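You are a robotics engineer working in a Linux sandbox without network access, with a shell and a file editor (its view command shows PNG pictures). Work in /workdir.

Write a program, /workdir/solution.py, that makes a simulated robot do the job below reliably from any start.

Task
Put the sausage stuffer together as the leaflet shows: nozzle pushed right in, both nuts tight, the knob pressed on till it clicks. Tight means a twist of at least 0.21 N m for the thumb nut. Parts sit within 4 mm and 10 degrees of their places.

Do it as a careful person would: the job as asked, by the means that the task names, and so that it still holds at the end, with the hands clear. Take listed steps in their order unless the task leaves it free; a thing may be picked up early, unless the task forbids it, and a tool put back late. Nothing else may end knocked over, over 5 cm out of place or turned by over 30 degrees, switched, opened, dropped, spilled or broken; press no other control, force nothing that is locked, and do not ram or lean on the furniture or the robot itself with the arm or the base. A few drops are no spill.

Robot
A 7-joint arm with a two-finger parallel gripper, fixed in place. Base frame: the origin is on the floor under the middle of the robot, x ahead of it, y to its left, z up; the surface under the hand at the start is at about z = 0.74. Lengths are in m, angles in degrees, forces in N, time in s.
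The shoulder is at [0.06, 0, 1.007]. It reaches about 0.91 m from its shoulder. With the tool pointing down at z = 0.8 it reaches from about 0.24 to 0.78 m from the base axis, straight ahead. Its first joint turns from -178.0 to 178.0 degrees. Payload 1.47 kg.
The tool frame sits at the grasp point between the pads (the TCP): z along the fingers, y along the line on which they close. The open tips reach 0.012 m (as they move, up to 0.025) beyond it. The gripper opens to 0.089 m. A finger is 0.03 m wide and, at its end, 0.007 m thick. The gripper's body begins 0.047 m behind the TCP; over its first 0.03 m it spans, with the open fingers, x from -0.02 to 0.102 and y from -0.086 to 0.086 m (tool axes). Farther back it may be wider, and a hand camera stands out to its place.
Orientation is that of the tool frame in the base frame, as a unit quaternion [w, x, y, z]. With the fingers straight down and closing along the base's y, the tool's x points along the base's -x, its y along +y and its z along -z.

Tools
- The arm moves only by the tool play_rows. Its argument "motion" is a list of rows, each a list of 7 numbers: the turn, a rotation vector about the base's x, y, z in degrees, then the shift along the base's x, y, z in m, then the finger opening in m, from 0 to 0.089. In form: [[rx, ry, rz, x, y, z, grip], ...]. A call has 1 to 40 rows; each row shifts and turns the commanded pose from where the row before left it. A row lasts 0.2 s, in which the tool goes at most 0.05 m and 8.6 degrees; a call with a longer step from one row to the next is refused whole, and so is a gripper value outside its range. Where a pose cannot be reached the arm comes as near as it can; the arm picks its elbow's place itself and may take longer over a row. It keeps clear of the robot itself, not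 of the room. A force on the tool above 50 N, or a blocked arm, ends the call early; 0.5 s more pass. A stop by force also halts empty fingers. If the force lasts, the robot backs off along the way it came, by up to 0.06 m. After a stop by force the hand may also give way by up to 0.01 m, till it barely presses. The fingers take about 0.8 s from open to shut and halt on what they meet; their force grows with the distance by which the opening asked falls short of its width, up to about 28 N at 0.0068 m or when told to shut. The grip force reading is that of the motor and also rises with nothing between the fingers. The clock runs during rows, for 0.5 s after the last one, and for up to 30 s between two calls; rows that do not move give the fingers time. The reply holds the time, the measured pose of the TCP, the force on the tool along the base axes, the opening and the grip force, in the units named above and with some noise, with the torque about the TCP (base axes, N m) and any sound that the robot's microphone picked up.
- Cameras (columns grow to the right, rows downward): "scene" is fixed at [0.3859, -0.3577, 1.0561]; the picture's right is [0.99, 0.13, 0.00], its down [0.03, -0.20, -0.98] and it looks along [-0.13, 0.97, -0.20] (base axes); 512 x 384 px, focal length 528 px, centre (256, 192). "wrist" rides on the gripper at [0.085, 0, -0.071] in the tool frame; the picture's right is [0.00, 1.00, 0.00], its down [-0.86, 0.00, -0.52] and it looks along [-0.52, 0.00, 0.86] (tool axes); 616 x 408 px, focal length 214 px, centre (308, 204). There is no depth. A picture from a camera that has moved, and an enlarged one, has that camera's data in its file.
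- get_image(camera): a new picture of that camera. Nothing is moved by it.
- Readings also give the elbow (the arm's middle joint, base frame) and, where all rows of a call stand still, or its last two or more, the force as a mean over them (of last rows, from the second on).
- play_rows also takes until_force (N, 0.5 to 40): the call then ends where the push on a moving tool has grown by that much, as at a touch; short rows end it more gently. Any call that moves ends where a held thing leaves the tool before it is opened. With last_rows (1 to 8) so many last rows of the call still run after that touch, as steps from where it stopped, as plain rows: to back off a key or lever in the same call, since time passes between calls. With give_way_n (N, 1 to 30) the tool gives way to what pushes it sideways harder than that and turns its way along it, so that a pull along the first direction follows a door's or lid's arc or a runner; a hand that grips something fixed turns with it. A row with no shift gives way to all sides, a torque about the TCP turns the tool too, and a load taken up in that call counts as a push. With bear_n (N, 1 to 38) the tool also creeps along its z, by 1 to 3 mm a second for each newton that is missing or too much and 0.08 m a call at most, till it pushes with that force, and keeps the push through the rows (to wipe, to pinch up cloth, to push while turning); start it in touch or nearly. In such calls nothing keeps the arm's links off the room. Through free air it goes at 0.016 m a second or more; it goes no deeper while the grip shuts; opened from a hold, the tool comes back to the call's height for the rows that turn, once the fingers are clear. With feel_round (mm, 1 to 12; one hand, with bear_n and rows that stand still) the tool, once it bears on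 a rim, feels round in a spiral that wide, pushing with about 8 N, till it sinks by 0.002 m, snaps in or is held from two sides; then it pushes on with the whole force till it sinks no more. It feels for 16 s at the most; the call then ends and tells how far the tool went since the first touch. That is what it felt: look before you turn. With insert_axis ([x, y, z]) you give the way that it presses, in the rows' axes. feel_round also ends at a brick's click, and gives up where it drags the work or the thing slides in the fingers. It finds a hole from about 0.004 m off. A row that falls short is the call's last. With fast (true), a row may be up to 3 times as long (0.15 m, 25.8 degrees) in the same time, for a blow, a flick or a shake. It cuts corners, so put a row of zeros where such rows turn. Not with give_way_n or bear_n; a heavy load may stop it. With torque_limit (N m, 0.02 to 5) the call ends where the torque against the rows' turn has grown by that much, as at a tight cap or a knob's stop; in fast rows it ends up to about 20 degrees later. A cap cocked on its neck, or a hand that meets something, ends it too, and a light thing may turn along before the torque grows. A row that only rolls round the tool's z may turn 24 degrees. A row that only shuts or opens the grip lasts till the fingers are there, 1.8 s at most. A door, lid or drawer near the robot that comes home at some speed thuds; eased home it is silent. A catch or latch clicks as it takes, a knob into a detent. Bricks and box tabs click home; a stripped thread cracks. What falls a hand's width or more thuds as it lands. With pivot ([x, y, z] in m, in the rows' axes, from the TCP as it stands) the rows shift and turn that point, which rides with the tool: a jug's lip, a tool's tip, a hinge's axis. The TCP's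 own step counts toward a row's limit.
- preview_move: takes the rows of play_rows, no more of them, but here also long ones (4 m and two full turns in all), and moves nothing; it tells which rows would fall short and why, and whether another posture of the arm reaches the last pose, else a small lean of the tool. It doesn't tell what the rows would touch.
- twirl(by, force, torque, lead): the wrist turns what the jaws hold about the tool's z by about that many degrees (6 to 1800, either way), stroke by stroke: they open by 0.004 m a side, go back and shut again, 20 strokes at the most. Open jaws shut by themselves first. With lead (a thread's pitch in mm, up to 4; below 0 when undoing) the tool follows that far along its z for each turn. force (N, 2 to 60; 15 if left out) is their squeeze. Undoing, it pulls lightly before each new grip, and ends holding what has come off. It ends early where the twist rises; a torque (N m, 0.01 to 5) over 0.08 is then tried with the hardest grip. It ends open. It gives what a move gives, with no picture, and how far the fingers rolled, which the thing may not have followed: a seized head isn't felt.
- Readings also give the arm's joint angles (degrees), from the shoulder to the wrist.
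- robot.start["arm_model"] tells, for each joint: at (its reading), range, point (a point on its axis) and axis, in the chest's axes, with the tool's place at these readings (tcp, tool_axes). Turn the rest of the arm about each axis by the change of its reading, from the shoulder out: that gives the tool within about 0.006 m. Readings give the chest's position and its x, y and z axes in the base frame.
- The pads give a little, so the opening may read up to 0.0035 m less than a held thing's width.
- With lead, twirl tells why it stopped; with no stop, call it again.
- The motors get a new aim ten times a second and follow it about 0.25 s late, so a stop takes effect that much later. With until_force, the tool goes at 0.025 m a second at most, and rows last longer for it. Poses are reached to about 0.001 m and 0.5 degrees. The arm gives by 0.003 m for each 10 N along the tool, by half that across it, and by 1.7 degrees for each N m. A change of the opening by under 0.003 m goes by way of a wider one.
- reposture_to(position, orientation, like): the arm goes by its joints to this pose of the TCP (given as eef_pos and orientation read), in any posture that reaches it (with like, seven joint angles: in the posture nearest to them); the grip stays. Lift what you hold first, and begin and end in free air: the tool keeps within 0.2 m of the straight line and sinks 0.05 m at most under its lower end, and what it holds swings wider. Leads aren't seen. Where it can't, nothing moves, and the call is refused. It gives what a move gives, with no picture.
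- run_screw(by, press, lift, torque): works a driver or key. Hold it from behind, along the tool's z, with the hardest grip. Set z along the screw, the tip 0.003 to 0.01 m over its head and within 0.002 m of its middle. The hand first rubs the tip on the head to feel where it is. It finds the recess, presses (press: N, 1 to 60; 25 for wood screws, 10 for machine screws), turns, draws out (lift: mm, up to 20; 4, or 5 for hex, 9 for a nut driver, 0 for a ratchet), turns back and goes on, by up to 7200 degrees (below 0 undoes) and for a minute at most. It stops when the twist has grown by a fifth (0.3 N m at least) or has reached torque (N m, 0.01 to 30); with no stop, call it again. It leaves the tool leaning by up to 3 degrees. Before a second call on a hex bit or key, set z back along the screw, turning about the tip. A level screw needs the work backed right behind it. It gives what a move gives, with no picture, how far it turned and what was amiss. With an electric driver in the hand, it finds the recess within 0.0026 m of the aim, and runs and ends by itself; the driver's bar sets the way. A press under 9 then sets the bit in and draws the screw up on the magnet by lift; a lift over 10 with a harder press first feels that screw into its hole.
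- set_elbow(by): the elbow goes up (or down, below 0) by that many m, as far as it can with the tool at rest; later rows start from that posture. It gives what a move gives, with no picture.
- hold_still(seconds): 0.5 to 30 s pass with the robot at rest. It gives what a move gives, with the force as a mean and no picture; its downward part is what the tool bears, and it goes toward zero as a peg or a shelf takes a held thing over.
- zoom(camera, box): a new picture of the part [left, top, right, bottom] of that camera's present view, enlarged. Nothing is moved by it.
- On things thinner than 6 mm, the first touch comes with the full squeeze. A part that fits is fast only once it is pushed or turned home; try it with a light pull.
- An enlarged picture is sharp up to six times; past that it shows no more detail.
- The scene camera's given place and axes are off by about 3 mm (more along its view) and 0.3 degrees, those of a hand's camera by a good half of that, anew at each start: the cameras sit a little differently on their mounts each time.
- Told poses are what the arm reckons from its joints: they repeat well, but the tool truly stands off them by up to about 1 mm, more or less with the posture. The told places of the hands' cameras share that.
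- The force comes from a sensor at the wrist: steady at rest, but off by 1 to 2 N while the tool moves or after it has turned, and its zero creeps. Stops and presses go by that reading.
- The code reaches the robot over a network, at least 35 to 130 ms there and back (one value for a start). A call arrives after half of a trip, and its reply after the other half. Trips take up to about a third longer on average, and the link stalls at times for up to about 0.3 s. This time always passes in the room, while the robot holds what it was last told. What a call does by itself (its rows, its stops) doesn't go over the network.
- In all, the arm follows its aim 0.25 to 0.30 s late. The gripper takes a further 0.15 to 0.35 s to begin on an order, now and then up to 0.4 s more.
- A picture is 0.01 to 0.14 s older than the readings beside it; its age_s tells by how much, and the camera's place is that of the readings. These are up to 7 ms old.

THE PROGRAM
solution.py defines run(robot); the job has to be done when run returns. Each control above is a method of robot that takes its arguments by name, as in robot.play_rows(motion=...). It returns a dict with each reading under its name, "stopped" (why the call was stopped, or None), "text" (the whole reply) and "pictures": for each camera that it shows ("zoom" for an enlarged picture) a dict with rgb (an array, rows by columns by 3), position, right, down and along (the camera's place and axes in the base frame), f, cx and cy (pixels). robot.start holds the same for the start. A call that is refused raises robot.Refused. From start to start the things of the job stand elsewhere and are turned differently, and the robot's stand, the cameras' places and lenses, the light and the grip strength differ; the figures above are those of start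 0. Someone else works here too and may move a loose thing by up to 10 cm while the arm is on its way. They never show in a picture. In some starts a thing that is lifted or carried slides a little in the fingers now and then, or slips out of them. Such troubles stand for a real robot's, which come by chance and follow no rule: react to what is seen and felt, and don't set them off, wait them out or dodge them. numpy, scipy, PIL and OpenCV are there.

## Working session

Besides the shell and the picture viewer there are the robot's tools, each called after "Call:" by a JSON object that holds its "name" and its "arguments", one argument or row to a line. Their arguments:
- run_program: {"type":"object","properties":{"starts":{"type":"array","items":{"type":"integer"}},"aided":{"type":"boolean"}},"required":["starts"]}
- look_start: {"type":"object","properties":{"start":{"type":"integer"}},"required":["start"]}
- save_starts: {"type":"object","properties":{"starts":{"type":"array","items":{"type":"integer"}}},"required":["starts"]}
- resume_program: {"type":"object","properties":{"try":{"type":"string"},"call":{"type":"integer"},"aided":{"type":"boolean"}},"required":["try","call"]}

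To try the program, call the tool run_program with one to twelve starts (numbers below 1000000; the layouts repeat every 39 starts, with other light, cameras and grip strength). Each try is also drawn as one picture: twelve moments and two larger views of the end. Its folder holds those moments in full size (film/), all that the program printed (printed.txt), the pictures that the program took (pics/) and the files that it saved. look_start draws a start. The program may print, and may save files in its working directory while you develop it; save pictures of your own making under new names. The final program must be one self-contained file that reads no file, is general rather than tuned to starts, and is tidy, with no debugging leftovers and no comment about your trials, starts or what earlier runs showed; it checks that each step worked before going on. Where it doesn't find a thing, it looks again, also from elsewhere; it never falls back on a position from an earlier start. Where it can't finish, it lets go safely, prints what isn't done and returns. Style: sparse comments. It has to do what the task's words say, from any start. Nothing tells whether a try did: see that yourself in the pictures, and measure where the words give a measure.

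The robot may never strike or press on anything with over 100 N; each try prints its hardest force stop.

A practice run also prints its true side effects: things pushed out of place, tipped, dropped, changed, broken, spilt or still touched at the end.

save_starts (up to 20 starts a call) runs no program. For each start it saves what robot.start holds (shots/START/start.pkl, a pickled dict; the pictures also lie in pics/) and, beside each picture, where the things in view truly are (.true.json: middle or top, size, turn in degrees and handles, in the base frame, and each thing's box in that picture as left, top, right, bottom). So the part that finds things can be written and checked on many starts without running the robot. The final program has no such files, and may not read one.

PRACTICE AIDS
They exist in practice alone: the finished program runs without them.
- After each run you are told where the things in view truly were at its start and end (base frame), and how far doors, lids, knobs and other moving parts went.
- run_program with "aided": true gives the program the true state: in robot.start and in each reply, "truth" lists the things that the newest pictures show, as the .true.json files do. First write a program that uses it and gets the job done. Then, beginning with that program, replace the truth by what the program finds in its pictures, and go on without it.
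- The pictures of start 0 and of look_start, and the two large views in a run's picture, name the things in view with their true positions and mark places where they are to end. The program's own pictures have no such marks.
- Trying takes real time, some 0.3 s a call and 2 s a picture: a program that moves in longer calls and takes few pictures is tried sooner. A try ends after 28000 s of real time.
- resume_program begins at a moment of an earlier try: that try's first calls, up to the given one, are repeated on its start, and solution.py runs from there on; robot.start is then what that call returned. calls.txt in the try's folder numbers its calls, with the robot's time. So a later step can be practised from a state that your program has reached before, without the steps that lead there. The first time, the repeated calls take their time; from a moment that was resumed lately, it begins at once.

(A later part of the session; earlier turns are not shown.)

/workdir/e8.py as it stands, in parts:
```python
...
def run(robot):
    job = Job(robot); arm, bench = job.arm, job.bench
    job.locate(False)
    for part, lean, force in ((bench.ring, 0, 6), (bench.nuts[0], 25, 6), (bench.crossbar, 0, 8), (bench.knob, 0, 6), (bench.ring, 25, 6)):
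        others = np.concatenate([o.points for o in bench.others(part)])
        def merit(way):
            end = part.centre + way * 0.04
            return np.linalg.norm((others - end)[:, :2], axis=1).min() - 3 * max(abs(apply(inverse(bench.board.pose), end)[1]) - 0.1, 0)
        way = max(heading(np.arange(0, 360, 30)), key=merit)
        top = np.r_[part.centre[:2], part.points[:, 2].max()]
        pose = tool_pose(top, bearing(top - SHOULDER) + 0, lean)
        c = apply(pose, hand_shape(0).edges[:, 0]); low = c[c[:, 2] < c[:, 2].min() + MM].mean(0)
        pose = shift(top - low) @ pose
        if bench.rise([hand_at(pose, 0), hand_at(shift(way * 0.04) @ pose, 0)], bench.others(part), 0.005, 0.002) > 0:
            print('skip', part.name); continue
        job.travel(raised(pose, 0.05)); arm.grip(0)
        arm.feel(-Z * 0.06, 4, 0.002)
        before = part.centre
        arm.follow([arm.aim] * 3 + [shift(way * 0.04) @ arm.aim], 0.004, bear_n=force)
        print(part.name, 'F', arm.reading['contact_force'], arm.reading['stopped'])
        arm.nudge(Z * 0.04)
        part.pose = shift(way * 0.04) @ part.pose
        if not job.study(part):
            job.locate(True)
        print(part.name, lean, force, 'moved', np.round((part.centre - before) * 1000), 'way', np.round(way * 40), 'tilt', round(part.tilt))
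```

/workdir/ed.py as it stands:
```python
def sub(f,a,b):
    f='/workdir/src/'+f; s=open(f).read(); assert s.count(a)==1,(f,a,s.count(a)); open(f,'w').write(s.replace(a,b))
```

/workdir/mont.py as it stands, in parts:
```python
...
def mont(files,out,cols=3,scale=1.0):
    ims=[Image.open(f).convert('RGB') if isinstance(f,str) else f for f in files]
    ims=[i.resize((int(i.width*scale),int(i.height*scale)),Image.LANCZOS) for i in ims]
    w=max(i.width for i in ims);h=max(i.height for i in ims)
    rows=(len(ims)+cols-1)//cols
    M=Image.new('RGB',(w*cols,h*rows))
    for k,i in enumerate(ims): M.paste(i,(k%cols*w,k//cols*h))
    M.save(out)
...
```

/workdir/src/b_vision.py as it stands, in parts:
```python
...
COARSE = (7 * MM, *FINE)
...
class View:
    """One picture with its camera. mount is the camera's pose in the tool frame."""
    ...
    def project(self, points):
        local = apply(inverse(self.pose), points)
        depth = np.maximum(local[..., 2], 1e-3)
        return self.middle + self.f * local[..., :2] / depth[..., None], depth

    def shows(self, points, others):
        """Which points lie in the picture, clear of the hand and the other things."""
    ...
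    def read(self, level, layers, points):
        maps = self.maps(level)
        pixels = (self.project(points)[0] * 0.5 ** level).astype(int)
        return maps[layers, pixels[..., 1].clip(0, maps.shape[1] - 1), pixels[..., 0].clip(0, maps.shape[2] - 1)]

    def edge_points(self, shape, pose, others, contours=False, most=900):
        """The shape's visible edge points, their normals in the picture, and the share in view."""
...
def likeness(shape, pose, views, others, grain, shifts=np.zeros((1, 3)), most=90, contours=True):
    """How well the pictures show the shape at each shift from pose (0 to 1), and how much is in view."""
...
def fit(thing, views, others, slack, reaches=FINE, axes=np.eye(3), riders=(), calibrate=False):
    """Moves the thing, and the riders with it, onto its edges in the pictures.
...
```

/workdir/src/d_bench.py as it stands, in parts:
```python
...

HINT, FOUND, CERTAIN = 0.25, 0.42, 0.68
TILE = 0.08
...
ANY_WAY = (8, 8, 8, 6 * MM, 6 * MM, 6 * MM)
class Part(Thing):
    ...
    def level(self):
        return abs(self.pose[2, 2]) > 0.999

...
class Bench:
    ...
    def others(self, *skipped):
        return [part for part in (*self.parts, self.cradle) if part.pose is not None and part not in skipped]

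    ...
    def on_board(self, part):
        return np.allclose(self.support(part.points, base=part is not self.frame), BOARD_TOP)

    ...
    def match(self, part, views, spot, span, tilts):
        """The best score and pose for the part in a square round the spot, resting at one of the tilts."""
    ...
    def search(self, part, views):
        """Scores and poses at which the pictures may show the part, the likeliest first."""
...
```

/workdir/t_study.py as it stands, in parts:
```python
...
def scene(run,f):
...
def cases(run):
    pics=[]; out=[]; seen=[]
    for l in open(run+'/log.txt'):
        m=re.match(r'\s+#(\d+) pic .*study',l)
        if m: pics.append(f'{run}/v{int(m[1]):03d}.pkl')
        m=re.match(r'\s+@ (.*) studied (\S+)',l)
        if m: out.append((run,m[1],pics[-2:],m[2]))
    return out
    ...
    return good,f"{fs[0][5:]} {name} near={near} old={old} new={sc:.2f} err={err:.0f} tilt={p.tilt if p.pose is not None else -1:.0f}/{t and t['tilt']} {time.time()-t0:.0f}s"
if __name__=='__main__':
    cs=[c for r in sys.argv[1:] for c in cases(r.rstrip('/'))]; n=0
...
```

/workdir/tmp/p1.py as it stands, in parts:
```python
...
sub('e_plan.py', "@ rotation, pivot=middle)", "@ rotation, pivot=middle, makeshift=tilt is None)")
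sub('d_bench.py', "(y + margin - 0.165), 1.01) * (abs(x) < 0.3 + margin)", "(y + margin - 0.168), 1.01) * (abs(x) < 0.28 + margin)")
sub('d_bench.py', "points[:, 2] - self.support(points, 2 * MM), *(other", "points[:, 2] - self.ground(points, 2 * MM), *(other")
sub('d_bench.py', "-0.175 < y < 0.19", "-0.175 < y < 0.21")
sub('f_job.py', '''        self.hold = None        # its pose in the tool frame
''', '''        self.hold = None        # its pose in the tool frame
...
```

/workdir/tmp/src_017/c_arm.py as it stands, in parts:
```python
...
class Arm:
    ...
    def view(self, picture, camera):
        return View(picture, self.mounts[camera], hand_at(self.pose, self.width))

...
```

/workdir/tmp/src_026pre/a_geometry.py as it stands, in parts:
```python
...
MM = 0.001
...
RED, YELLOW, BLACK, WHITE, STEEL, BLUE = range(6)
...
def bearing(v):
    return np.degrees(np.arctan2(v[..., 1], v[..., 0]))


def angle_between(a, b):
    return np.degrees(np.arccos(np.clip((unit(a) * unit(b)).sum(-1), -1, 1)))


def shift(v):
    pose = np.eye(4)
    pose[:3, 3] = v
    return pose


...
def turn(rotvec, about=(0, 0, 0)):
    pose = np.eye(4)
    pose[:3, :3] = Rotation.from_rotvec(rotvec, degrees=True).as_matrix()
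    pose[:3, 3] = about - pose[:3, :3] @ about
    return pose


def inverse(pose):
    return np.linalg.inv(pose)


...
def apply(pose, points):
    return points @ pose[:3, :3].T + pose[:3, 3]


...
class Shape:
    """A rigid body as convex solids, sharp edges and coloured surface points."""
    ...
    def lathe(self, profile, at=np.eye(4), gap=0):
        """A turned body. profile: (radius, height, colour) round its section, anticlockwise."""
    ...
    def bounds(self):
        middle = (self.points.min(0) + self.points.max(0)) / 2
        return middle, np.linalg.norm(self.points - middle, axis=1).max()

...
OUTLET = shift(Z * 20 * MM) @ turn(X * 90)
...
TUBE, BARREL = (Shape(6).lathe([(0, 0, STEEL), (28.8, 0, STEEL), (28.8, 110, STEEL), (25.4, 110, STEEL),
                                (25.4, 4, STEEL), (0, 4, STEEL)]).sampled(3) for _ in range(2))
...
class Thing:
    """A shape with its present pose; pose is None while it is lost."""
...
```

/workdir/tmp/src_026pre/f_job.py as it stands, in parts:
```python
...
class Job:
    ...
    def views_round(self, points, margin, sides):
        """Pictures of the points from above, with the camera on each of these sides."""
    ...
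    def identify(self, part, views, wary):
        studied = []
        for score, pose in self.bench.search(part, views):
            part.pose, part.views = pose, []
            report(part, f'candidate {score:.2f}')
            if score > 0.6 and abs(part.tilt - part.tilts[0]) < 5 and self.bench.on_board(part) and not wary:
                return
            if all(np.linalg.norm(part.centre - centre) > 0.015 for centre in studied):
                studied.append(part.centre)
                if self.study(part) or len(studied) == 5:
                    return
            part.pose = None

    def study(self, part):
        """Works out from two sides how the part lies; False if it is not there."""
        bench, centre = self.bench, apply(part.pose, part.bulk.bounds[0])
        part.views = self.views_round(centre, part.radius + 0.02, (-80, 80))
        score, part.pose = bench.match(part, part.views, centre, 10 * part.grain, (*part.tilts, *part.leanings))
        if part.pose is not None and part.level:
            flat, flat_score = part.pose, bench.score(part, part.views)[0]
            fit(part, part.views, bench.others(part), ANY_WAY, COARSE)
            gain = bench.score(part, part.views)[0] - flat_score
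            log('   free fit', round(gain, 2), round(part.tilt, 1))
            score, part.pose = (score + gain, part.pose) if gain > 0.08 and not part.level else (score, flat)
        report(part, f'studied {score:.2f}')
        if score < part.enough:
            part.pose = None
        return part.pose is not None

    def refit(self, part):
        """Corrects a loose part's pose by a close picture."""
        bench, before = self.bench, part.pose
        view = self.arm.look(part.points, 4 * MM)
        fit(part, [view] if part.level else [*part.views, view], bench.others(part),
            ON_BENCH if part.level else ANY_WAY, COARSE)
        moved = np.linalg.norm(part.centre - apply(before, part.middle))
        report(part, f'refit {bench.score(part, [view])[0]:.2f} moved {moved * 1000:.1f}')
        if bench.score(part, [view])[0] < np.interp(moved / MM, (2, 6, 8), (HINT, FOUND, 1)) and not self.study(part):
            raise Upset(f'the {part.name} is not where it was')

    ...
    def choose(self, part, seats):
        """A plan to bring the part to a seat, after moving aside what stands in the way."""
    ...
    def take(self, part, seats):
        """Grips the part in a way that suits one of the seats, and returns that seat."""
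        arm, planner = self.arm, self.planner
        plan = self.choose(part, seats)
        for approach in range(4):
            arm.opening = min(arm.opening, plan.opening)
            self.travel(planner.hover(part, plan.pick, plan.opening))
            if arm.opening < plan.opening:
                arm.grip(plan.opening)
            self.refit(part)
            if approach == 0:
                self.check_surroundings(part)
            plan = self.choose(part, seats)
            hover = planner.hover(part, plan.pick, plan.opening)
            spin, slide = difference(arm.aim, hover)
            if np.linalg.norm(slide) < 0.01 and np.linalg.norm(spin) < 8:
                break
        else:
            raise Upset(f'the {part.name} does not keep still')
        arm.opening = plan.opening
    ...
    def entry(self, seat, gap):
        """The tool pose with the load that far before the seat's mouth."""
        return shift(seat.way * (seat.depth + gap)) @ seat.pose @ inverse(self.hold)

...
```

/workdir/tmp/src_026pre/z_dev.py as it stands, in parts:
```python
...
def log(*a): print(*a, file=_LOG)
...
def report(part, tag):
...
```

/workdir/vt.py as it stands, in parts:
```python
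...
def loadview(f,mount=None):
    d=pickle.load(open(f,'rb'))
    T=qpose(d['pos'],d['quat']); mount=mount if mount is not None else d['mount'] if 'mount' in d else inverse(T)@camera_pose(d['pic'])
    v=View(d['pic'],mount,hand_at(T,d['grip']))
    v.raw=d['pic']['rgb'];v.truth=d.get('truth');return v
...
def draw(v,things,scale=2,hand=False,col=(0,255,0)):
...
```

```bash
cd /workdir && export OMP_NUM_THREADS=1; cat > /tmp/e.py <<'E'
from ed import sub
sub('d_bench.py','HINT, FOUND, CERTAIN = 0.25, 0.42, 0.68','HINT, FOUND, LIKELY, CERTAIN = 0.25, 0.42, 0.48, 0.68')
sub('f_job.py','''        studied = []
        for score, pose in self.bench.search(part, views):
            part.pose, part.views = pose, []
            report(part, f'candidate {score:.2f}')
            if score > 0.6 and abs(part.tilt - part.tilts[0]) < 5 and self.bench.on_board(part) and not wary:
                return
            if all(np.linalg.norm(part.centre - centre) > 0.015 for centre in studied):
                studied.append(part.centre)
                if self.study(part) or len(studied) == 5:
                    return
            part.pose = None

    def study(self, part):
        """Works out from two sides how the part lies; False if it is not there."""
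        bench, centre = self.bench, apply(part.pose, part.bulk.bounds[0])
        part.views = self.views_round(centre, part.radius + 0.02, (-80, 80))
        score, part.pose = bench.match(part, part.views, centre, 10 * part.grain, (*part.tilts, *part.leanings))
        if part.pose is not None and part.level:
            flat, flat_score = part.pose, bench.score(part, part.views)[0]
            fit(part, part.views, bench.others(part), ANY_WAY, COARSE)
            gain = bench.score(part, part.views)[0] - flat_score
            log('   free fit', round(gain, 2), round(part.tilt, 1))
            score, part.pose = (score + gain, part.pose) if gain > 0.08 and not part.level else (score, flat)
        report(part, f'studied {score:.2f}')
        if score < part.enough:
            part.pose = None
        return part.pose is not None

    def refit(self, part):
        """Corrects a loose part's pose by a close picture."""
''','''        """Takes a closer look at the spots where the pictures may show the part, and settles on the best."""
        studied, best = [], (0, None, [])
        for score, pose in self.bench.search(part, views):
            part.pose, part.views = pose, []
            report(part, f'candidate {score:.2f}')
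            if score > 0.6 and abs(part.tilt - part.tilts[0]) < 5 and self.bench.on_board(part) and not wary:
                return
            if all(np.linalg.norm(part.centre - centre) > 0.015 for centre in studied):
                studied.append(part.centre)
                best = max(best, (self.study(part), part.pose, part.views), key=lambda entry: entry[0])
            part.pose = None
            if best[0] > part.enough or len(studied) == 5:
                break
        _, part.pose, part.views = best

    def study(self, part):
        """Works out from two sides how the part lies and returns the score, 0 if it is not there."""
        centre = apply(part.pose, part.bulk.bounds[0])
        part.views = self.views_round(centre, part.radius + 0.02, (-80, 80))
        score, part.pose = self.bench.match(part, part.views, centre, 10 * part.grain, (*part.tilts, *part.leanings))
        report(part, f'studied {score:.2f}')
        if score < LIKELY:
            score, part.pose = 0, None
        return score

    def refit(self, part, least=HINT):
        """Corrects a loose part's pose by a close picture."""
''')
sub('f_job.py','''(2, 6, 8), (HINT, FOUND, 1))''','''(2, 6, 8), (least, FOUND, 1))''')
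sub('f_job.py','''        plan = self.choose(part, seats)
        for approach in range(4):''','''        plan, steady = self.choose(part, seats), False
        for approach in range(4):''')
sub('f_job.py','''            self.refit(part)
            if approach == 0:
''','''            before = part.centre
            self.refit(part, 0.4 * HINT if steady else HINT)
            steady = np.linalg.norm(part.centre - before) < 3 * MM
            if approach == 0:
''')
sub('f_job.py','''        if slide @ seat.way > 2.5 * MM or angle_between(part.pose[:3, 2], seat.way) > 8 \\
                or part is bench.barrel and abs(spin[2]) > 2.5:''','''        if slide @ seat.way > 2.5 * MM or angle_between(part.pose[:3, 2], seat.way) > 8 \\
                or part is bench.barrel and np.linalg.norm(spin) > 3:''')
E
PYTHONPATH=.:$PYTHONPATH python3 /tmp/e.py; grep -h "verify barrel" runs/02[25]*/log.txt runs/019*/log.txt | cut -c1-80; sh build.sh dev e7.py
```

```text
   verify barrel [-0.1  0.   7.7] [ 0.6 -0.7 -0.6] 0.75
   verify barrel [ 0.1 -0.   0.5] [-0.   1.1 -0.6] 0.7
   verify barrel [ 0.2 -0.  -0.8] [-0.3 -0.2 -1.2] 0.67
   verify barrel [ 0.1  0.  -5.9] [-0.2  0.1 -0.8] 0.62
   verify barrel [ 0.1 -0.  -0.3] [ 0.1  0.7 -0.4] 0.7
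   verify barrel [ 2.9 -1.6 -7.3] [ 3.4  0.6 18.5] 0.18
   verify barrel [ 0.   0.1 -0.9] [ 0.6 -0.1 -0.7] 0.65
   verify barrel [-0.4  0.   4.9] [-0.1 -0.8 -0.9] 0.7
   verify barrel [ 0.  -0.1  0.9] [ 0.1  1.  -0.8] 0.71
   verify barrel [-0.1  0.1 -0.6] [ 0.1 -0.9 -0.7] 0.69
   verify barrel [0.1 0.1 0.1] [-0.1  0.8 -1.4] 0.7
   verify barrel [ 0.2 -0.   0.5] [-0.7  0.7 -0.6] 0.74
   verify barrel [ 0.  -0.  -0.4] [-0.4 -0.4 -1.1] 0.71
   verify barrel [ 4.4 -3.1  8. ] [0.3 0.8 2.1] 0.59
   verify barrel [ 4.  -3.5  6.8] [0.7 0.7 2.3] 0.7
   verify barrel [ 4.1 -3.6  6.8] [0.8 0.9 2.3] 0.69
   verify barrel [ 4.  -3.5  4.8] [-0.6  0.6  2. ] 0.67
   verify barrel [ 4.3 -3.3 -0.8] [-0.2  1.4  2.1] 0.71
   verify barrel [ 0.1  0.1 -0.1] [-0.4 -0.1 -1. ] 0.69
   verify barrel [0.1 0.1 0.1] [ 0.6  0.1 -0.9] 0.67
   verify barrel [0.2 0.  1.4] [-0.7  0.5 -0.4] 0.63
   verify barrel [-0.1  0.   0.3] [ 0.1 -0.6 -0.4] 0.71
   verify barrel [-0.2  0.1  6.4] [-0.  -1.  -0.9] 0.67
   verify barrel [ 0.1 -0.1  0.7] [ 0.6  0.7 -0.4] 0.69
   verify barrel [ 0.1  0.  -0.3] [-0.4 -0.4 -0.5] 0.67
   verify barrel [-0.1  0.1 -2.2] [ 0.5 -0.7 -1.3] 0.64
   verify barrel [0.1 0.1 7.3] [ 0.4 -0.3 -0.8] 0.65
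   verify barrel [ 0.1 -0.   0.2] [ 0.7  0.  -0.5] 0.7
   verify barrel [-0.  -0.1  2.7] [ 0.6 -0.7 -0.7] 0.69
   verify barrel [ 0.3 -0.   0.6] [-0.1  0.3 -1.2] 0.69
   verify barrel [ 0.1 -0.   3.5] [ 0.1 -0.6 -1.3] 0.69
   verify barrel [0.1 0.1 0.2] [ 0.3  0.2 -1.4] 0.71
   verify barrel [-0.  -0.1 -5.1] [ 0.5 -0.3 -1. ] 0.65
   verify barrel [-0.   0.  -0.3] [ 0.1  0.  -1.3] 0.62
   verify barrel [-0.  -0.  -0.4] [ 0.4  0.4 -0.9] 0.66
   verify barrel [ 0.1 -0.1 -0.1] [ 0.5 -0.1 -1.3] 0.73
   verify barrel [ 0.1 -0.2 -0.5] [ 0.7  0.7 -0.7] 0.67
1884 solution.py
```

```bash
cd /workdir && export OMP_NUM_THREADS=1; grep -h "@ barrel \(studied\|refit\|gripped\)" runs/02[25]*/log.txt | grep -v none | python3 -c "
import sys,re
for l in sys.stdin:
    m=re.search(r'barrel (\w+).*tilt=(\S+) yaw=(\S+) ERR.*true tilt=(\S+) yaw=(\S+)',l)
    if m and float(m[4])<3 and m[1]!='gripped': print(m[1][0]+'%.0f'%((float(m[3])-float(m[5])+180)%360-180),end=' ')
"; echo; cat > t_k.py <<'E'
from t_study import *
run='runs/025_start50'; fs=[f'{run}/v{n:03d}.pkl' for n in (62,64,66)]
b,tr=scene(run,fs[1]); vs=[loadview(f) for f in fs]; p=b.barrel
t=tr['stuffer barrel']; print(t)
sc,p.pose=b.match(p,vs[:2],np.array(t['centre']),10*p.grain,(0,)); print(bearing(p.pose[:3,0]))
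mont([draw(v,[p],1) for v in vs]+[Image.fromarray(v.raw) for v in vs],'tmp/a.png',3,1)
base=p.pose
for s in range(-6,16,2):
    print(round(bearing((base@turn(Z*s))[:3,0]),1),[round(likeness(BARREL,base@turn(Z*s),[v],b.others(p),1.5*MM,most=600,contours=c)[0][0],3) for v in vs for c in (True,False)])
E
grep "#6[0-9] " runs/025_start50/log.txt | cut -c1-70; python3 t_k.py
```

```text
s-5 r-7 r-1 s-0 r-0 s-1 r-1 s-178 s79 s169 s-48 s-48 s156 s-37 s7 r4 r1 s5 r5 s-1 r-0 s6 r-0 s-0 r-0 s-5 r-0 s-3 r-5 r-2 s0 r0 s-0 r-0 s-4 r0 s0 r-0 s7 r0 s0 r0 s-0 r-1 s-0 r-0 s5 r6 s5 r0 s-0 r-1 s-1 r-0 s8 r10 s-6 r-0 s-0 r-0 s-10 r-16 s-71 s-7 r0 s-8 r-8 r-1 s23 r26 s75 s0 r0 s0 r-0 
  #60 go<travel<views_round t=227/498 p=[0.5121, 0.2626, 0.9737] F=[-0
  #61 grip<views_round<study t=228/501 p=[0.5121, 0.2627, 0.9738] F=[-
  #62 pic wrist f=664 look<views_round<study
  #63 go<travel<views_round t=230/503 p=[0.5129, 0.2619, 1.0593] F=[-0
  #64 repose<travel<views_round t=233/506 p=[0.5135, 0.2603, 1.0601] F
  #65 go<travel<views_round t=238/510 p=[0.5137, 0.2598, 0.9746] F=[0.
  #66 pic wrist f=551 look<views_round<study
  #67 go<travel<take t=247/526 p=[0.5135, 0.2603, 0.9001] F=[-0.4, -0.
  #68 pic wrist f=591 look<refit<take
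  #69 pic wrist f=214 look<check_surroundings<takeTraceback (most recent call last):
  File "/workdir/t_k.py", line 3, in <module>
    b,tr=scene(run,fs[1]); vs=[loadview(f) for f in fs]; p=b.barrel
         ~~~~~^^^^^^^^^^^
  File "/workdir/t_study.py", line 8, in scene
    for t in pickle.load(open(g,'rb'))['truth'] or []: tr[t['name']]=t
                         ~~~~^^^^^^^^
FileNotFoundError: [Errno 2] No such file or directory: 'runs/025_start50/v064.pkl'
```

View /workdir/tmp/a.png

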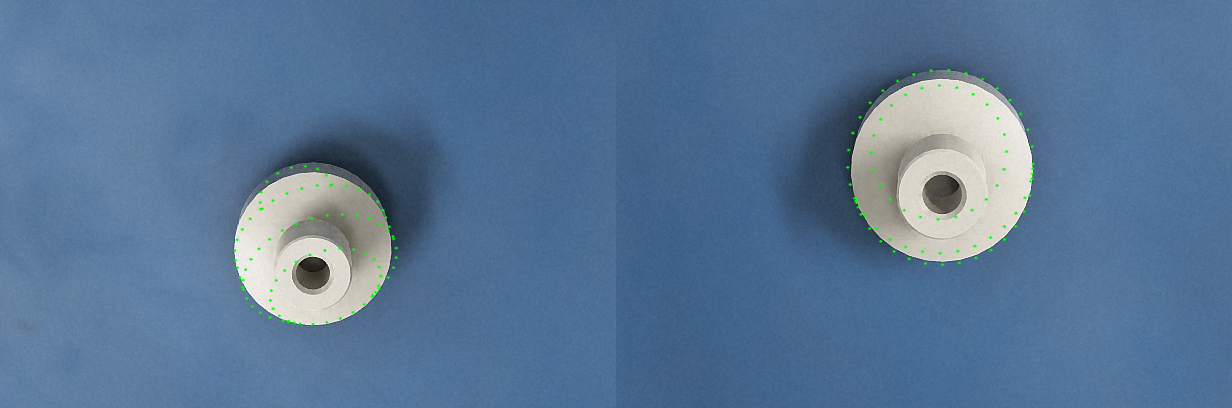

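```bash
cd /workdir && export OMP_NUM_THREADS=1; sed -i 's/(62,64,66)/(62,66,68)/' t_k.py; python3 t_k.py
```

```text
{'name': 'stuffer barrel', 'centre': [0.502, 0.262, 0.809], 'size': [0.058, 0.08, 0.11], 'yaw': -98.0, 'tilt': 0, 'foot_top_z': [0.754, 0.864]}
-105.87575504948911
-111.9 [np.float64(0.688), np.float64(0.729), np.float64(0.478), np.float64(0.542), np.float64(0.647), np.float64(0.64)]
-109.9 [np.float64(0.695), np.float64(0.739), np.float64(0.491), np.float64(0.555), np.float64(0.622), np.float64(0.621)]
-107.9 [np.float64(0.684), np.float64(0.738), np.float64(0.512), np.float64(0.563), np.float64(0.58), np.float64(0.578)]
-105.9 [np.float64(0.682), np.float64(0.739), np.float64(0.507), np.float64(0.548), np.float64(0.604), np.float64(0.603)]
-103.9 [np.float64(0.685), np.float64(0.731), np.float64(0.492), np.float64(0.546), np.float64(0.59), np.float64(0.597)]
-101.9 [np.float64(0.701), np.float64(0.751), np.float64(0.464), np.float64(0.525), np.float64(0.572), np.float64(0.582)]
-99.9 [np.float64(0.678), np.float64(0.726), np.float64(0.444), np.float64(0.513), np.float64(0.676), np.float64(0.66)]
-97.9 [np.float64(0.668), np.float64(0.709), np.float64(0.443), np.float64(0.514), np.float64(0.656), np.float64(0.65)]
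-95.9 [np.float64(0.645), np.float64(0.698), np.float64(0.456), np.float64(0.523), np.float64(0.666), np.float64(0.675)]
-93.9 [np.float64(0.597), np.float64(0.661), np.float64(0.441), np.float64(0.512), np.float64(0.686), np.float64(0.682)]
-91.9 [np.float64(0.607), np.float64(0.654), np.float64(0.426), np.float64(0.494), np.float64(0.693), np.float64(0.698)]
```

View /workdir/tmp/a.png

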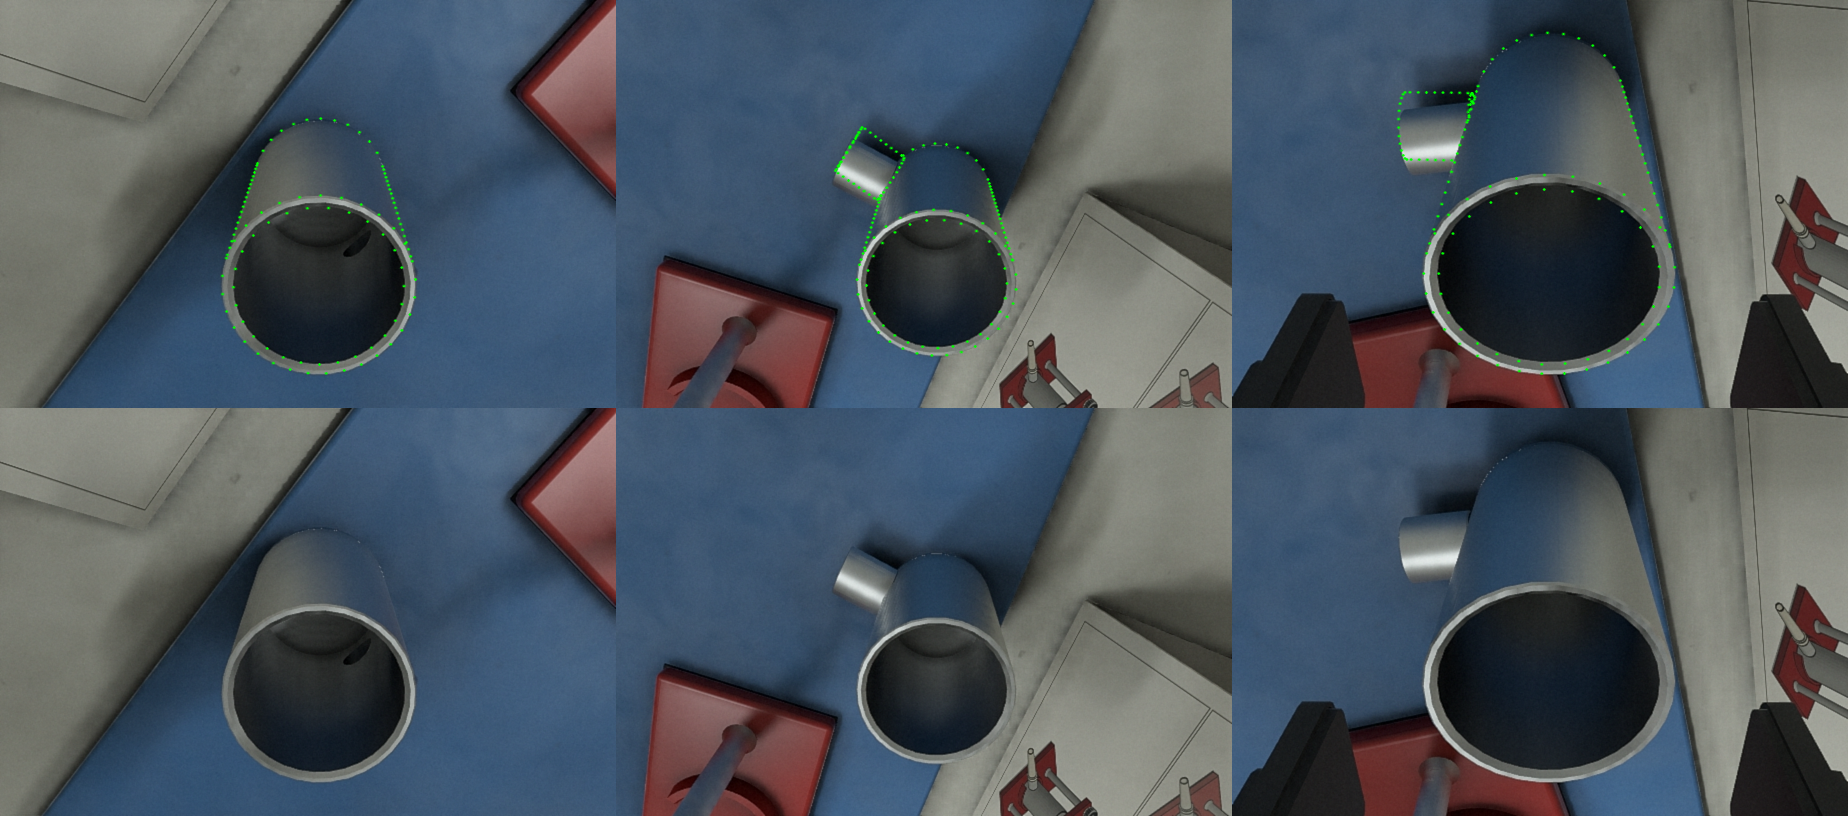

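```bash
cd /workdir && export OMP_NUM_THREADS=1; cat > t_spin.py <<'E'
from t_study import *
SPOUT=Shape(2).lathe([(9.2, 28, STEEL), (12, 28, STEEL), (12, 51.5, STEEL), (9.2, 51.5, STEEL)], OUTLET)
def cs(run):
    pics=[]; out=[]; cur=None
    for l in open(run+'/log.txt'):
        m=re.match(r'\s+#(\d+) pic ',l)
        if m: pics.append(f'{run}/v{int(m[1]):03d}.pkl')
        m=re.search(r'@ barrel (\w+).*tilt=(\S+) yaw=(\S+) ERR=\[(.*)\] true tilt=(\S+) yaw=(\S+)',l)
        if m and float(m[5])<3 and max(abs(float(x)) for x in m[4].split())<5:
            if m[1]=='studied': cur=pics[-2:]; out.append((run,cur,float(m[6]),float(m[3])))
            if m[1]=='refit' and cur: out.append((run,cur+pics[-1:],float(m[6]),float(m[3]))); cur=None
    return out
def prep(c):
    run,fs,yaw,old=c; b,tr=scene(run,fs[-1]); vs=[loadview(f) for f in fs]; p=b.barrel
    t=tr['stuffer barrel']; bulk=Thing('t',TUBE,shift([*t['centre'][:2],t['foot_top_z'][0]])@turn(Z*yaw))
    fit(bulk,vs[-1:] if len(vs)==3 else vs,b.others(p),(0,0,0,.006,.006,0),COARSE)
    return b,vs,p,bulk
def parts(shape,pose,view,others,grain):
    points, normals, share = view.edge_points(shape, pose, others, True, 200)
    face = shape.face(apply(inverse(pose), view.eye), 150); spots = apply(pose, face[:, :3]); seen = view.shows(spots, others)
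    if len(points)<6 or seen.sum()<2: return 0,0,0,0
    depth = np.median(view.project(points)[1]); level = view.level(grain, depth)
    bins = np.round(bearing(normals) / 180 * View.BINS).astype(int) % View.BINS
    return share,view.read(level,bins,points).mean(),view.read(level,8+STEEL,spots[seen]).mean(),view.read(level,8+BLUE,spots[seen]).mean()
def one(c):
    b,vs,p,bulk=prep(c); sp=np.arange(-180,180,1.5)
    return np.array([[[parts(SPOUT,bulk.pose@turn(Z*s),v,b.others(p)+[bulk],g) for g in (0.7*MM,1.5*MM)] for v in vs] for s in sp])
if __name__=='__main__':
    C=[c for r in sorted(glob.glob('runs/02[25]_*')) for c in cs(r)]
    with mp.Pool(2) as pool: R=pool.map(one,C)
    pickle.dump((C,R),open('tmp/spin.pkl','wb')); print(len(C))
E
time python3 t_spin.py; cat > t_spin2.py <<'E'
import pickle,numpy as np
C,R=pickle.load(open('tmp/spin.pkl','rb')); sp=np.arange(-180,180,1.5)
print('old     ',' '.join('%3.0f'%((c[3]-c[2]+180)%360-180) for c in C))
print('n       ',' '.join('%3d'%len(c[1]) for c in C))
for name,f in dict(edge=lambda r:r[...,1],steel=lambda r:r[...,1]*r[...,2],plain=lambda r:r[...,1]*(r[...,2]-0.6)/0.4,ponly=lambda r:(r[...,2]-0.6)/0.4,p2=lambda r:r[...,1]*((r[...,2]-0.6)/0.4)**2).items():
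  for g in (0,1):
    out=[]
    for r in R:
        r=r[:,:,g]; w=r[...,0]; s=(w*f(r)).sum(1)/np.maximum(w.sum(1),0.6)
        out.append(sp[s.argmax()])
    print('%-6s%d '%(name,g),' '.join('%3.0f'%x for x in out))
E
python3 t_spin2.py
```

```text
60
old       -5  -7  -0  -0  -1  -1   7   4   5   5  -1  -0   6  -0  -0  -0  -5  -0  -3  -5   0   0  -0  -0  -4   0   0  -0   7   0   0   0  -0  -1  -0  -0   5   6   5   0  -0  -1  -1  -0   8  10  -6  -0  -0  -0 -10  -7   0  -8  -8  23   0   0   0  -0
n          2   3   2   3   2   3   2   3   2   3   2   3   2   3   2   3   2   3   2   3   2   3   2   3   2   3   2   3   2   3   2   3   2   3   2   3   2   3   2   3   2   3   2   3   2   3   2   3   2   3   2   2   3   2   3   2   2   3   2   3
edge  0    0   0   0  -2   0  -2   0   0   0  -4  -2  -2   0  32   0   0   2   0  -6   0   2   2  -2   2  -6  -4   0  -3   8   0   0   0  -2  -2  36   0   6   4  -3   0   0   0   0 -12   0  -2   0   0  -8  -9  -8  -8   0  -8   0   2  -6   0  -2   2
edge  1  -10  -8 -10  -2   0  -2   8   8   9 -60  -2  -2   8  36   9  -8  28  -9 -12  -8   3   2  -2   0 -10 -26   2  -3   8   2  -2   0  -2   0  32   0  -3 -69 -14   9   8 122 152  34 -10 -10  -8   0  -8 -21  -8  -8  -8  -8  -8   3  -2 -112  32   2
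steel 0    0   0   0  -2   0  -2   0   0   0  -4  -2  -2   0   0   0   0   2   0   0   0   2   2  -2   2  -6  -4   0  -3   8   0   0   0  -2  -2  -2   0   6  -3  -3   0   0   0   0 -12   0  -2   0   0  -8  -9  -8  -8   0  -8   0   2   0   0  -2   2
steel 1  -10  -8 -10  -2   0  -2   8  -8   8 -60  -2  -2   8  36   9   9   2   0 -12  -8   3   2  -2   0 -10  -9   2  -3   8   2  -2   0  -2   0  -2   0  -3 -69 -14   9   8  34 152  34   0 -10   0   0  -8  -9  -8  -8  -8  -8  -8   3  -2 -112  -2   2
plain 0    0   0   0  -2   0  -2   0   0   0  -4  -2  -2   0   0   0   0   2   0   0   0   2   2  -2   2  -6   3   0  -3   0   0   0   0  -2  -2  -2   0   6  -3  -3   0   0   0   0   2   0  -2   0   0  -8   0  -8  -8   0  -8   0   2   0   0  -2   2
plain 1  -10  -8   0  -2   0  -2   8  -8  -2 -46  -2  -2   8   0   9   9   2   0  -4  -6   3   2  -2   0 -10 -122   2  -3   2   2   0   0  -2   0  -2   0  -3 -69   4   9   8   2 152 -170   0  -2   0   0  -8  -2  -8  -8   4  -8  -8   3  -2  -2  -2   2
ponly 0    0   0   0  -2 -180 -180 -174 -174  -3 -32  -2  -2  -2  -3   0   2   2  -2  -2   2   2   4 -162 -172  -2   0   0  -3   0  -2   0   2   0   0   0   0  -4 -22  -3   2  -2  -3 -180 -180   0  -2   0   0   2   2   0   2   2   0   2   2   0   0 -172   2
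ponly 1   -2   0   0  -2 -180 -180 -174 -174  -4 -24  -2  -3  -2  -3   0   2   2   0   0   2   0   4 -166 -172  -2   0   0  -3   0  -2   0   2   0   0   0   0  -6 -34  -2   2  -2  -3 -180 -180   2  -2   0   0   2   2   0   2   2   0   2   0   0   0 -174 176
p2    0    0   0   0  -2   0  -2   0   0   0 -12  -2  -2   0   0   0   0   2   0   0   0   2   2  -2   2   0 -122   0  -3   0   0   0   0  -2   0  -2   0  -2 -10  -3   0   0   0  -2 -172   0  -2   0   0   0   0   2   0   0   0   0   2   0   0  -2   2
p2    1  -10  -2   0  -2   0  -2  -8  -8  -3 -46  -2  -2   0   0   9   9   2   0  -4   0   3   2  -2   0 -10 -122   2  -3   2   0   0   0  -2   0   0   0  -3 -69   4   2   2   2 152 -170   0  -2   0   0   0  -2  -8  -6   4  -8   0   3  -2  -2  -2   2
real	0m54.992s
user	1m44.203s
sys	0m0.911s
```

```bash
cd /workdir && cat > t_spin2.py <<'E'
import pickle,numpy as np
C,R=pickle.load(open('tmp/spin.pkl','rb')); sp=np.arange(-180,180,1.5)
P=lambda r:np.maximum((r[...,2]-0.6)/0.4,0)
F={f'{a},{k}':(lambda r,a=a,k=k:(a+r[...,1])*P(r)**k) for a in (0,0.3,0.6) for k in (1,1.5,2)}
for name,f in F.items():
  for m in (0.6,1.2):
    out=[]
    for r in R:
        r=r[:,:,0]; w=r[...,0]; s=(w*f(r)).sum(1)/np.maximum(w.sum(1),m)
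        out.append(sp[s.argmax()])
    out=np.array(out); n=np.array([len(c[1]) for c in C])
    print('%-8s%.1f '%(name,m),[(int(a),int(b)) for a,b in zip(out,n) if abs(a)>3])
print([ (c[0][5:],c[1][-1][-7:]) for c in C][9], C[25][:2], C[37][:2])
E
python3 t_spin2.py
```

```text
0,1     0.6  [(-4, 3), (-6, 2), (6, 2), (-7, 2), (-7, 2), (-7, 2), (-7, 2)]
0,1     1.2  [(-4, 3), (6, 2), (-7, 2)]
0,1.5   0.6  [(-12, 3), (-6, 2), (-121, 3), (-10, 3), (-172, 3)]
0,1.5   1.2  [(-12, 3), (-121, 3), (6, 2), (-10, 3), (-172, 3), (-7, 2)]
0,2     0.6  [(-12, 3), (-121, 3), (-10, 3), (-172, 3)]
0,2     1.2  [(-12, 3), (-121, 3), (6, 2), (-10, 3), (-172, 3)]
0.3,1   0.6  [(-12, 3), (-4, 3), (-10, 3), (-172, 3)]
0.3,1   1.2  [(-12, 3), (-4, 3), (6, 2), (-10, 3), (-172, 3), (-7, 2)]
0.3,1.5 0.6  [(-12, 3), (-10, 3), (-172, 3)]
0.3,1.5 1.2  [(-12, 3), (-58, 2), (-10, 3), (-172, 3)]
0.3,2   0.6  [(-28, 3), (-121, 3), (-10, 3), (-172, 3)]
0.3,2   1.2  [(-28, 3), (-121, 3), (-58, 2), (-10, 3), (-172, 3)]
0.6,1   0.6  [(-12, 3), (-4, 3), (-10, 3), (-172, 3)]
0.6,1   1.2  [(-12, 3), (-4, 3), (-58, 2), (-10, 3), (-172, 3), (-7, 2)]
0.6,1.5 0.6  [(-28, 3), (-10, 3), (-172, 3)]
0.6,1.5 1.2  [(-28, 3), (-58, 2), (-10, 3), (-172, 3)]
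0.6,2   0.6  [(-4, 3), (-28, 3), (-121, 3), (-10, 3), (-4, 3), (-172, 3)]
0.6,2   1.2  [(-4, 3), (-28, 3), (-121, 3), (-58, 2), (-10, 3), (-4, 3), (-172, 3)]
('022_start46', '033.pkl') ('runs/025_start41', ['runs/025_start41/v021.pkl', 'runs/025_start41/v023.pkl', 'runs/025_start41/v033.pkl']) ('runs/025_start46', ['runs/025_start46/v017.pkl', 'runs/025_start46/v019.pkl', 'runs/025_start46/v033.pkl'])
```

```bash
cd /workdir && export OMP_NUM_THREADS=1; cat > t_spin3.py <<'E'
from t_spin import *
C,R=pickle.load(open('tmp/spin.pkl','rb')); sp=np.arange(-180,180,1.5); ims=[]
for c,r in zip(C,R):
    r=r[:,:,0]; w=r[...,0]; P=np.maximum((r[...,2]-0.6)/0.4,0); s=(w*r[...,1]*P**2).sum(1)/np.maximum(w.sum(1),0.6)
    if abs(sp[s.argmax()])>3:
        b,vs,p,bulk=prep(c); p.pose=bulk.pose; print(c,sp[s.argmax()],[[t['centre']+[t['yaw']] for t in v.truth if 'barrel' in t['name']] for v in vs])
        ims+=[draw(v,[p],1) for v in vs]
mont(ims,'tmp/a.png',3,0.7)
E
python3 t_spin3.py
```

```text
('runs/022_start46', ['runs/022_start46/v017.pkl', 'runs/022_start46/v019.pkl', 'runs/022_start46/v033.pkl'], 17.0, 22.3) -12.0 [[[0.137, 0.397, 0.809, 17.0]], [[0.137, 0.397, 0.809, 17.0]], [[0.137, 0.397, 0.809, 17.0]]]
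('runs/025_start41', ['runs/025_start41/v021.pkl', 'runs/025_start41/v023.pkl', 'runs/025_start41/v033.pkl'], -61.0, -60.9) -121.5 [[[0.364, 0.25, 0.809, -61.0]], [[0.364, 0.25, 0.809, -61.0]], [[0.364, 0.25, 0.809, -61.0]]]
('runs/025_start46', ['runs/025_start46/v017.pkl', 'runs/025_start46/v019.pkl', 'runs/025_start46/v033.pkl'], 17.0, 22.7) -10.5 [[[0.137, 0.397, 0.809, 17.0]], [[0.137, 0.397, 0.809, 17.0]], [[0.137, 0.397, 0.809, 17.0]]]
('runs/025_start47', ['runs/025_start47/v050.pkl', 'runs/025_start47/v052.pkl', 'runs/025_start47/v054.pkl'], -24.0, -24.1) -172.5 [[[0.224, 0.648, 0.809, -24.0]], [[0.224, 0.648, 0.809, -24.0]], [[0.224, 0.648, 0.809, -24.0]]]
```

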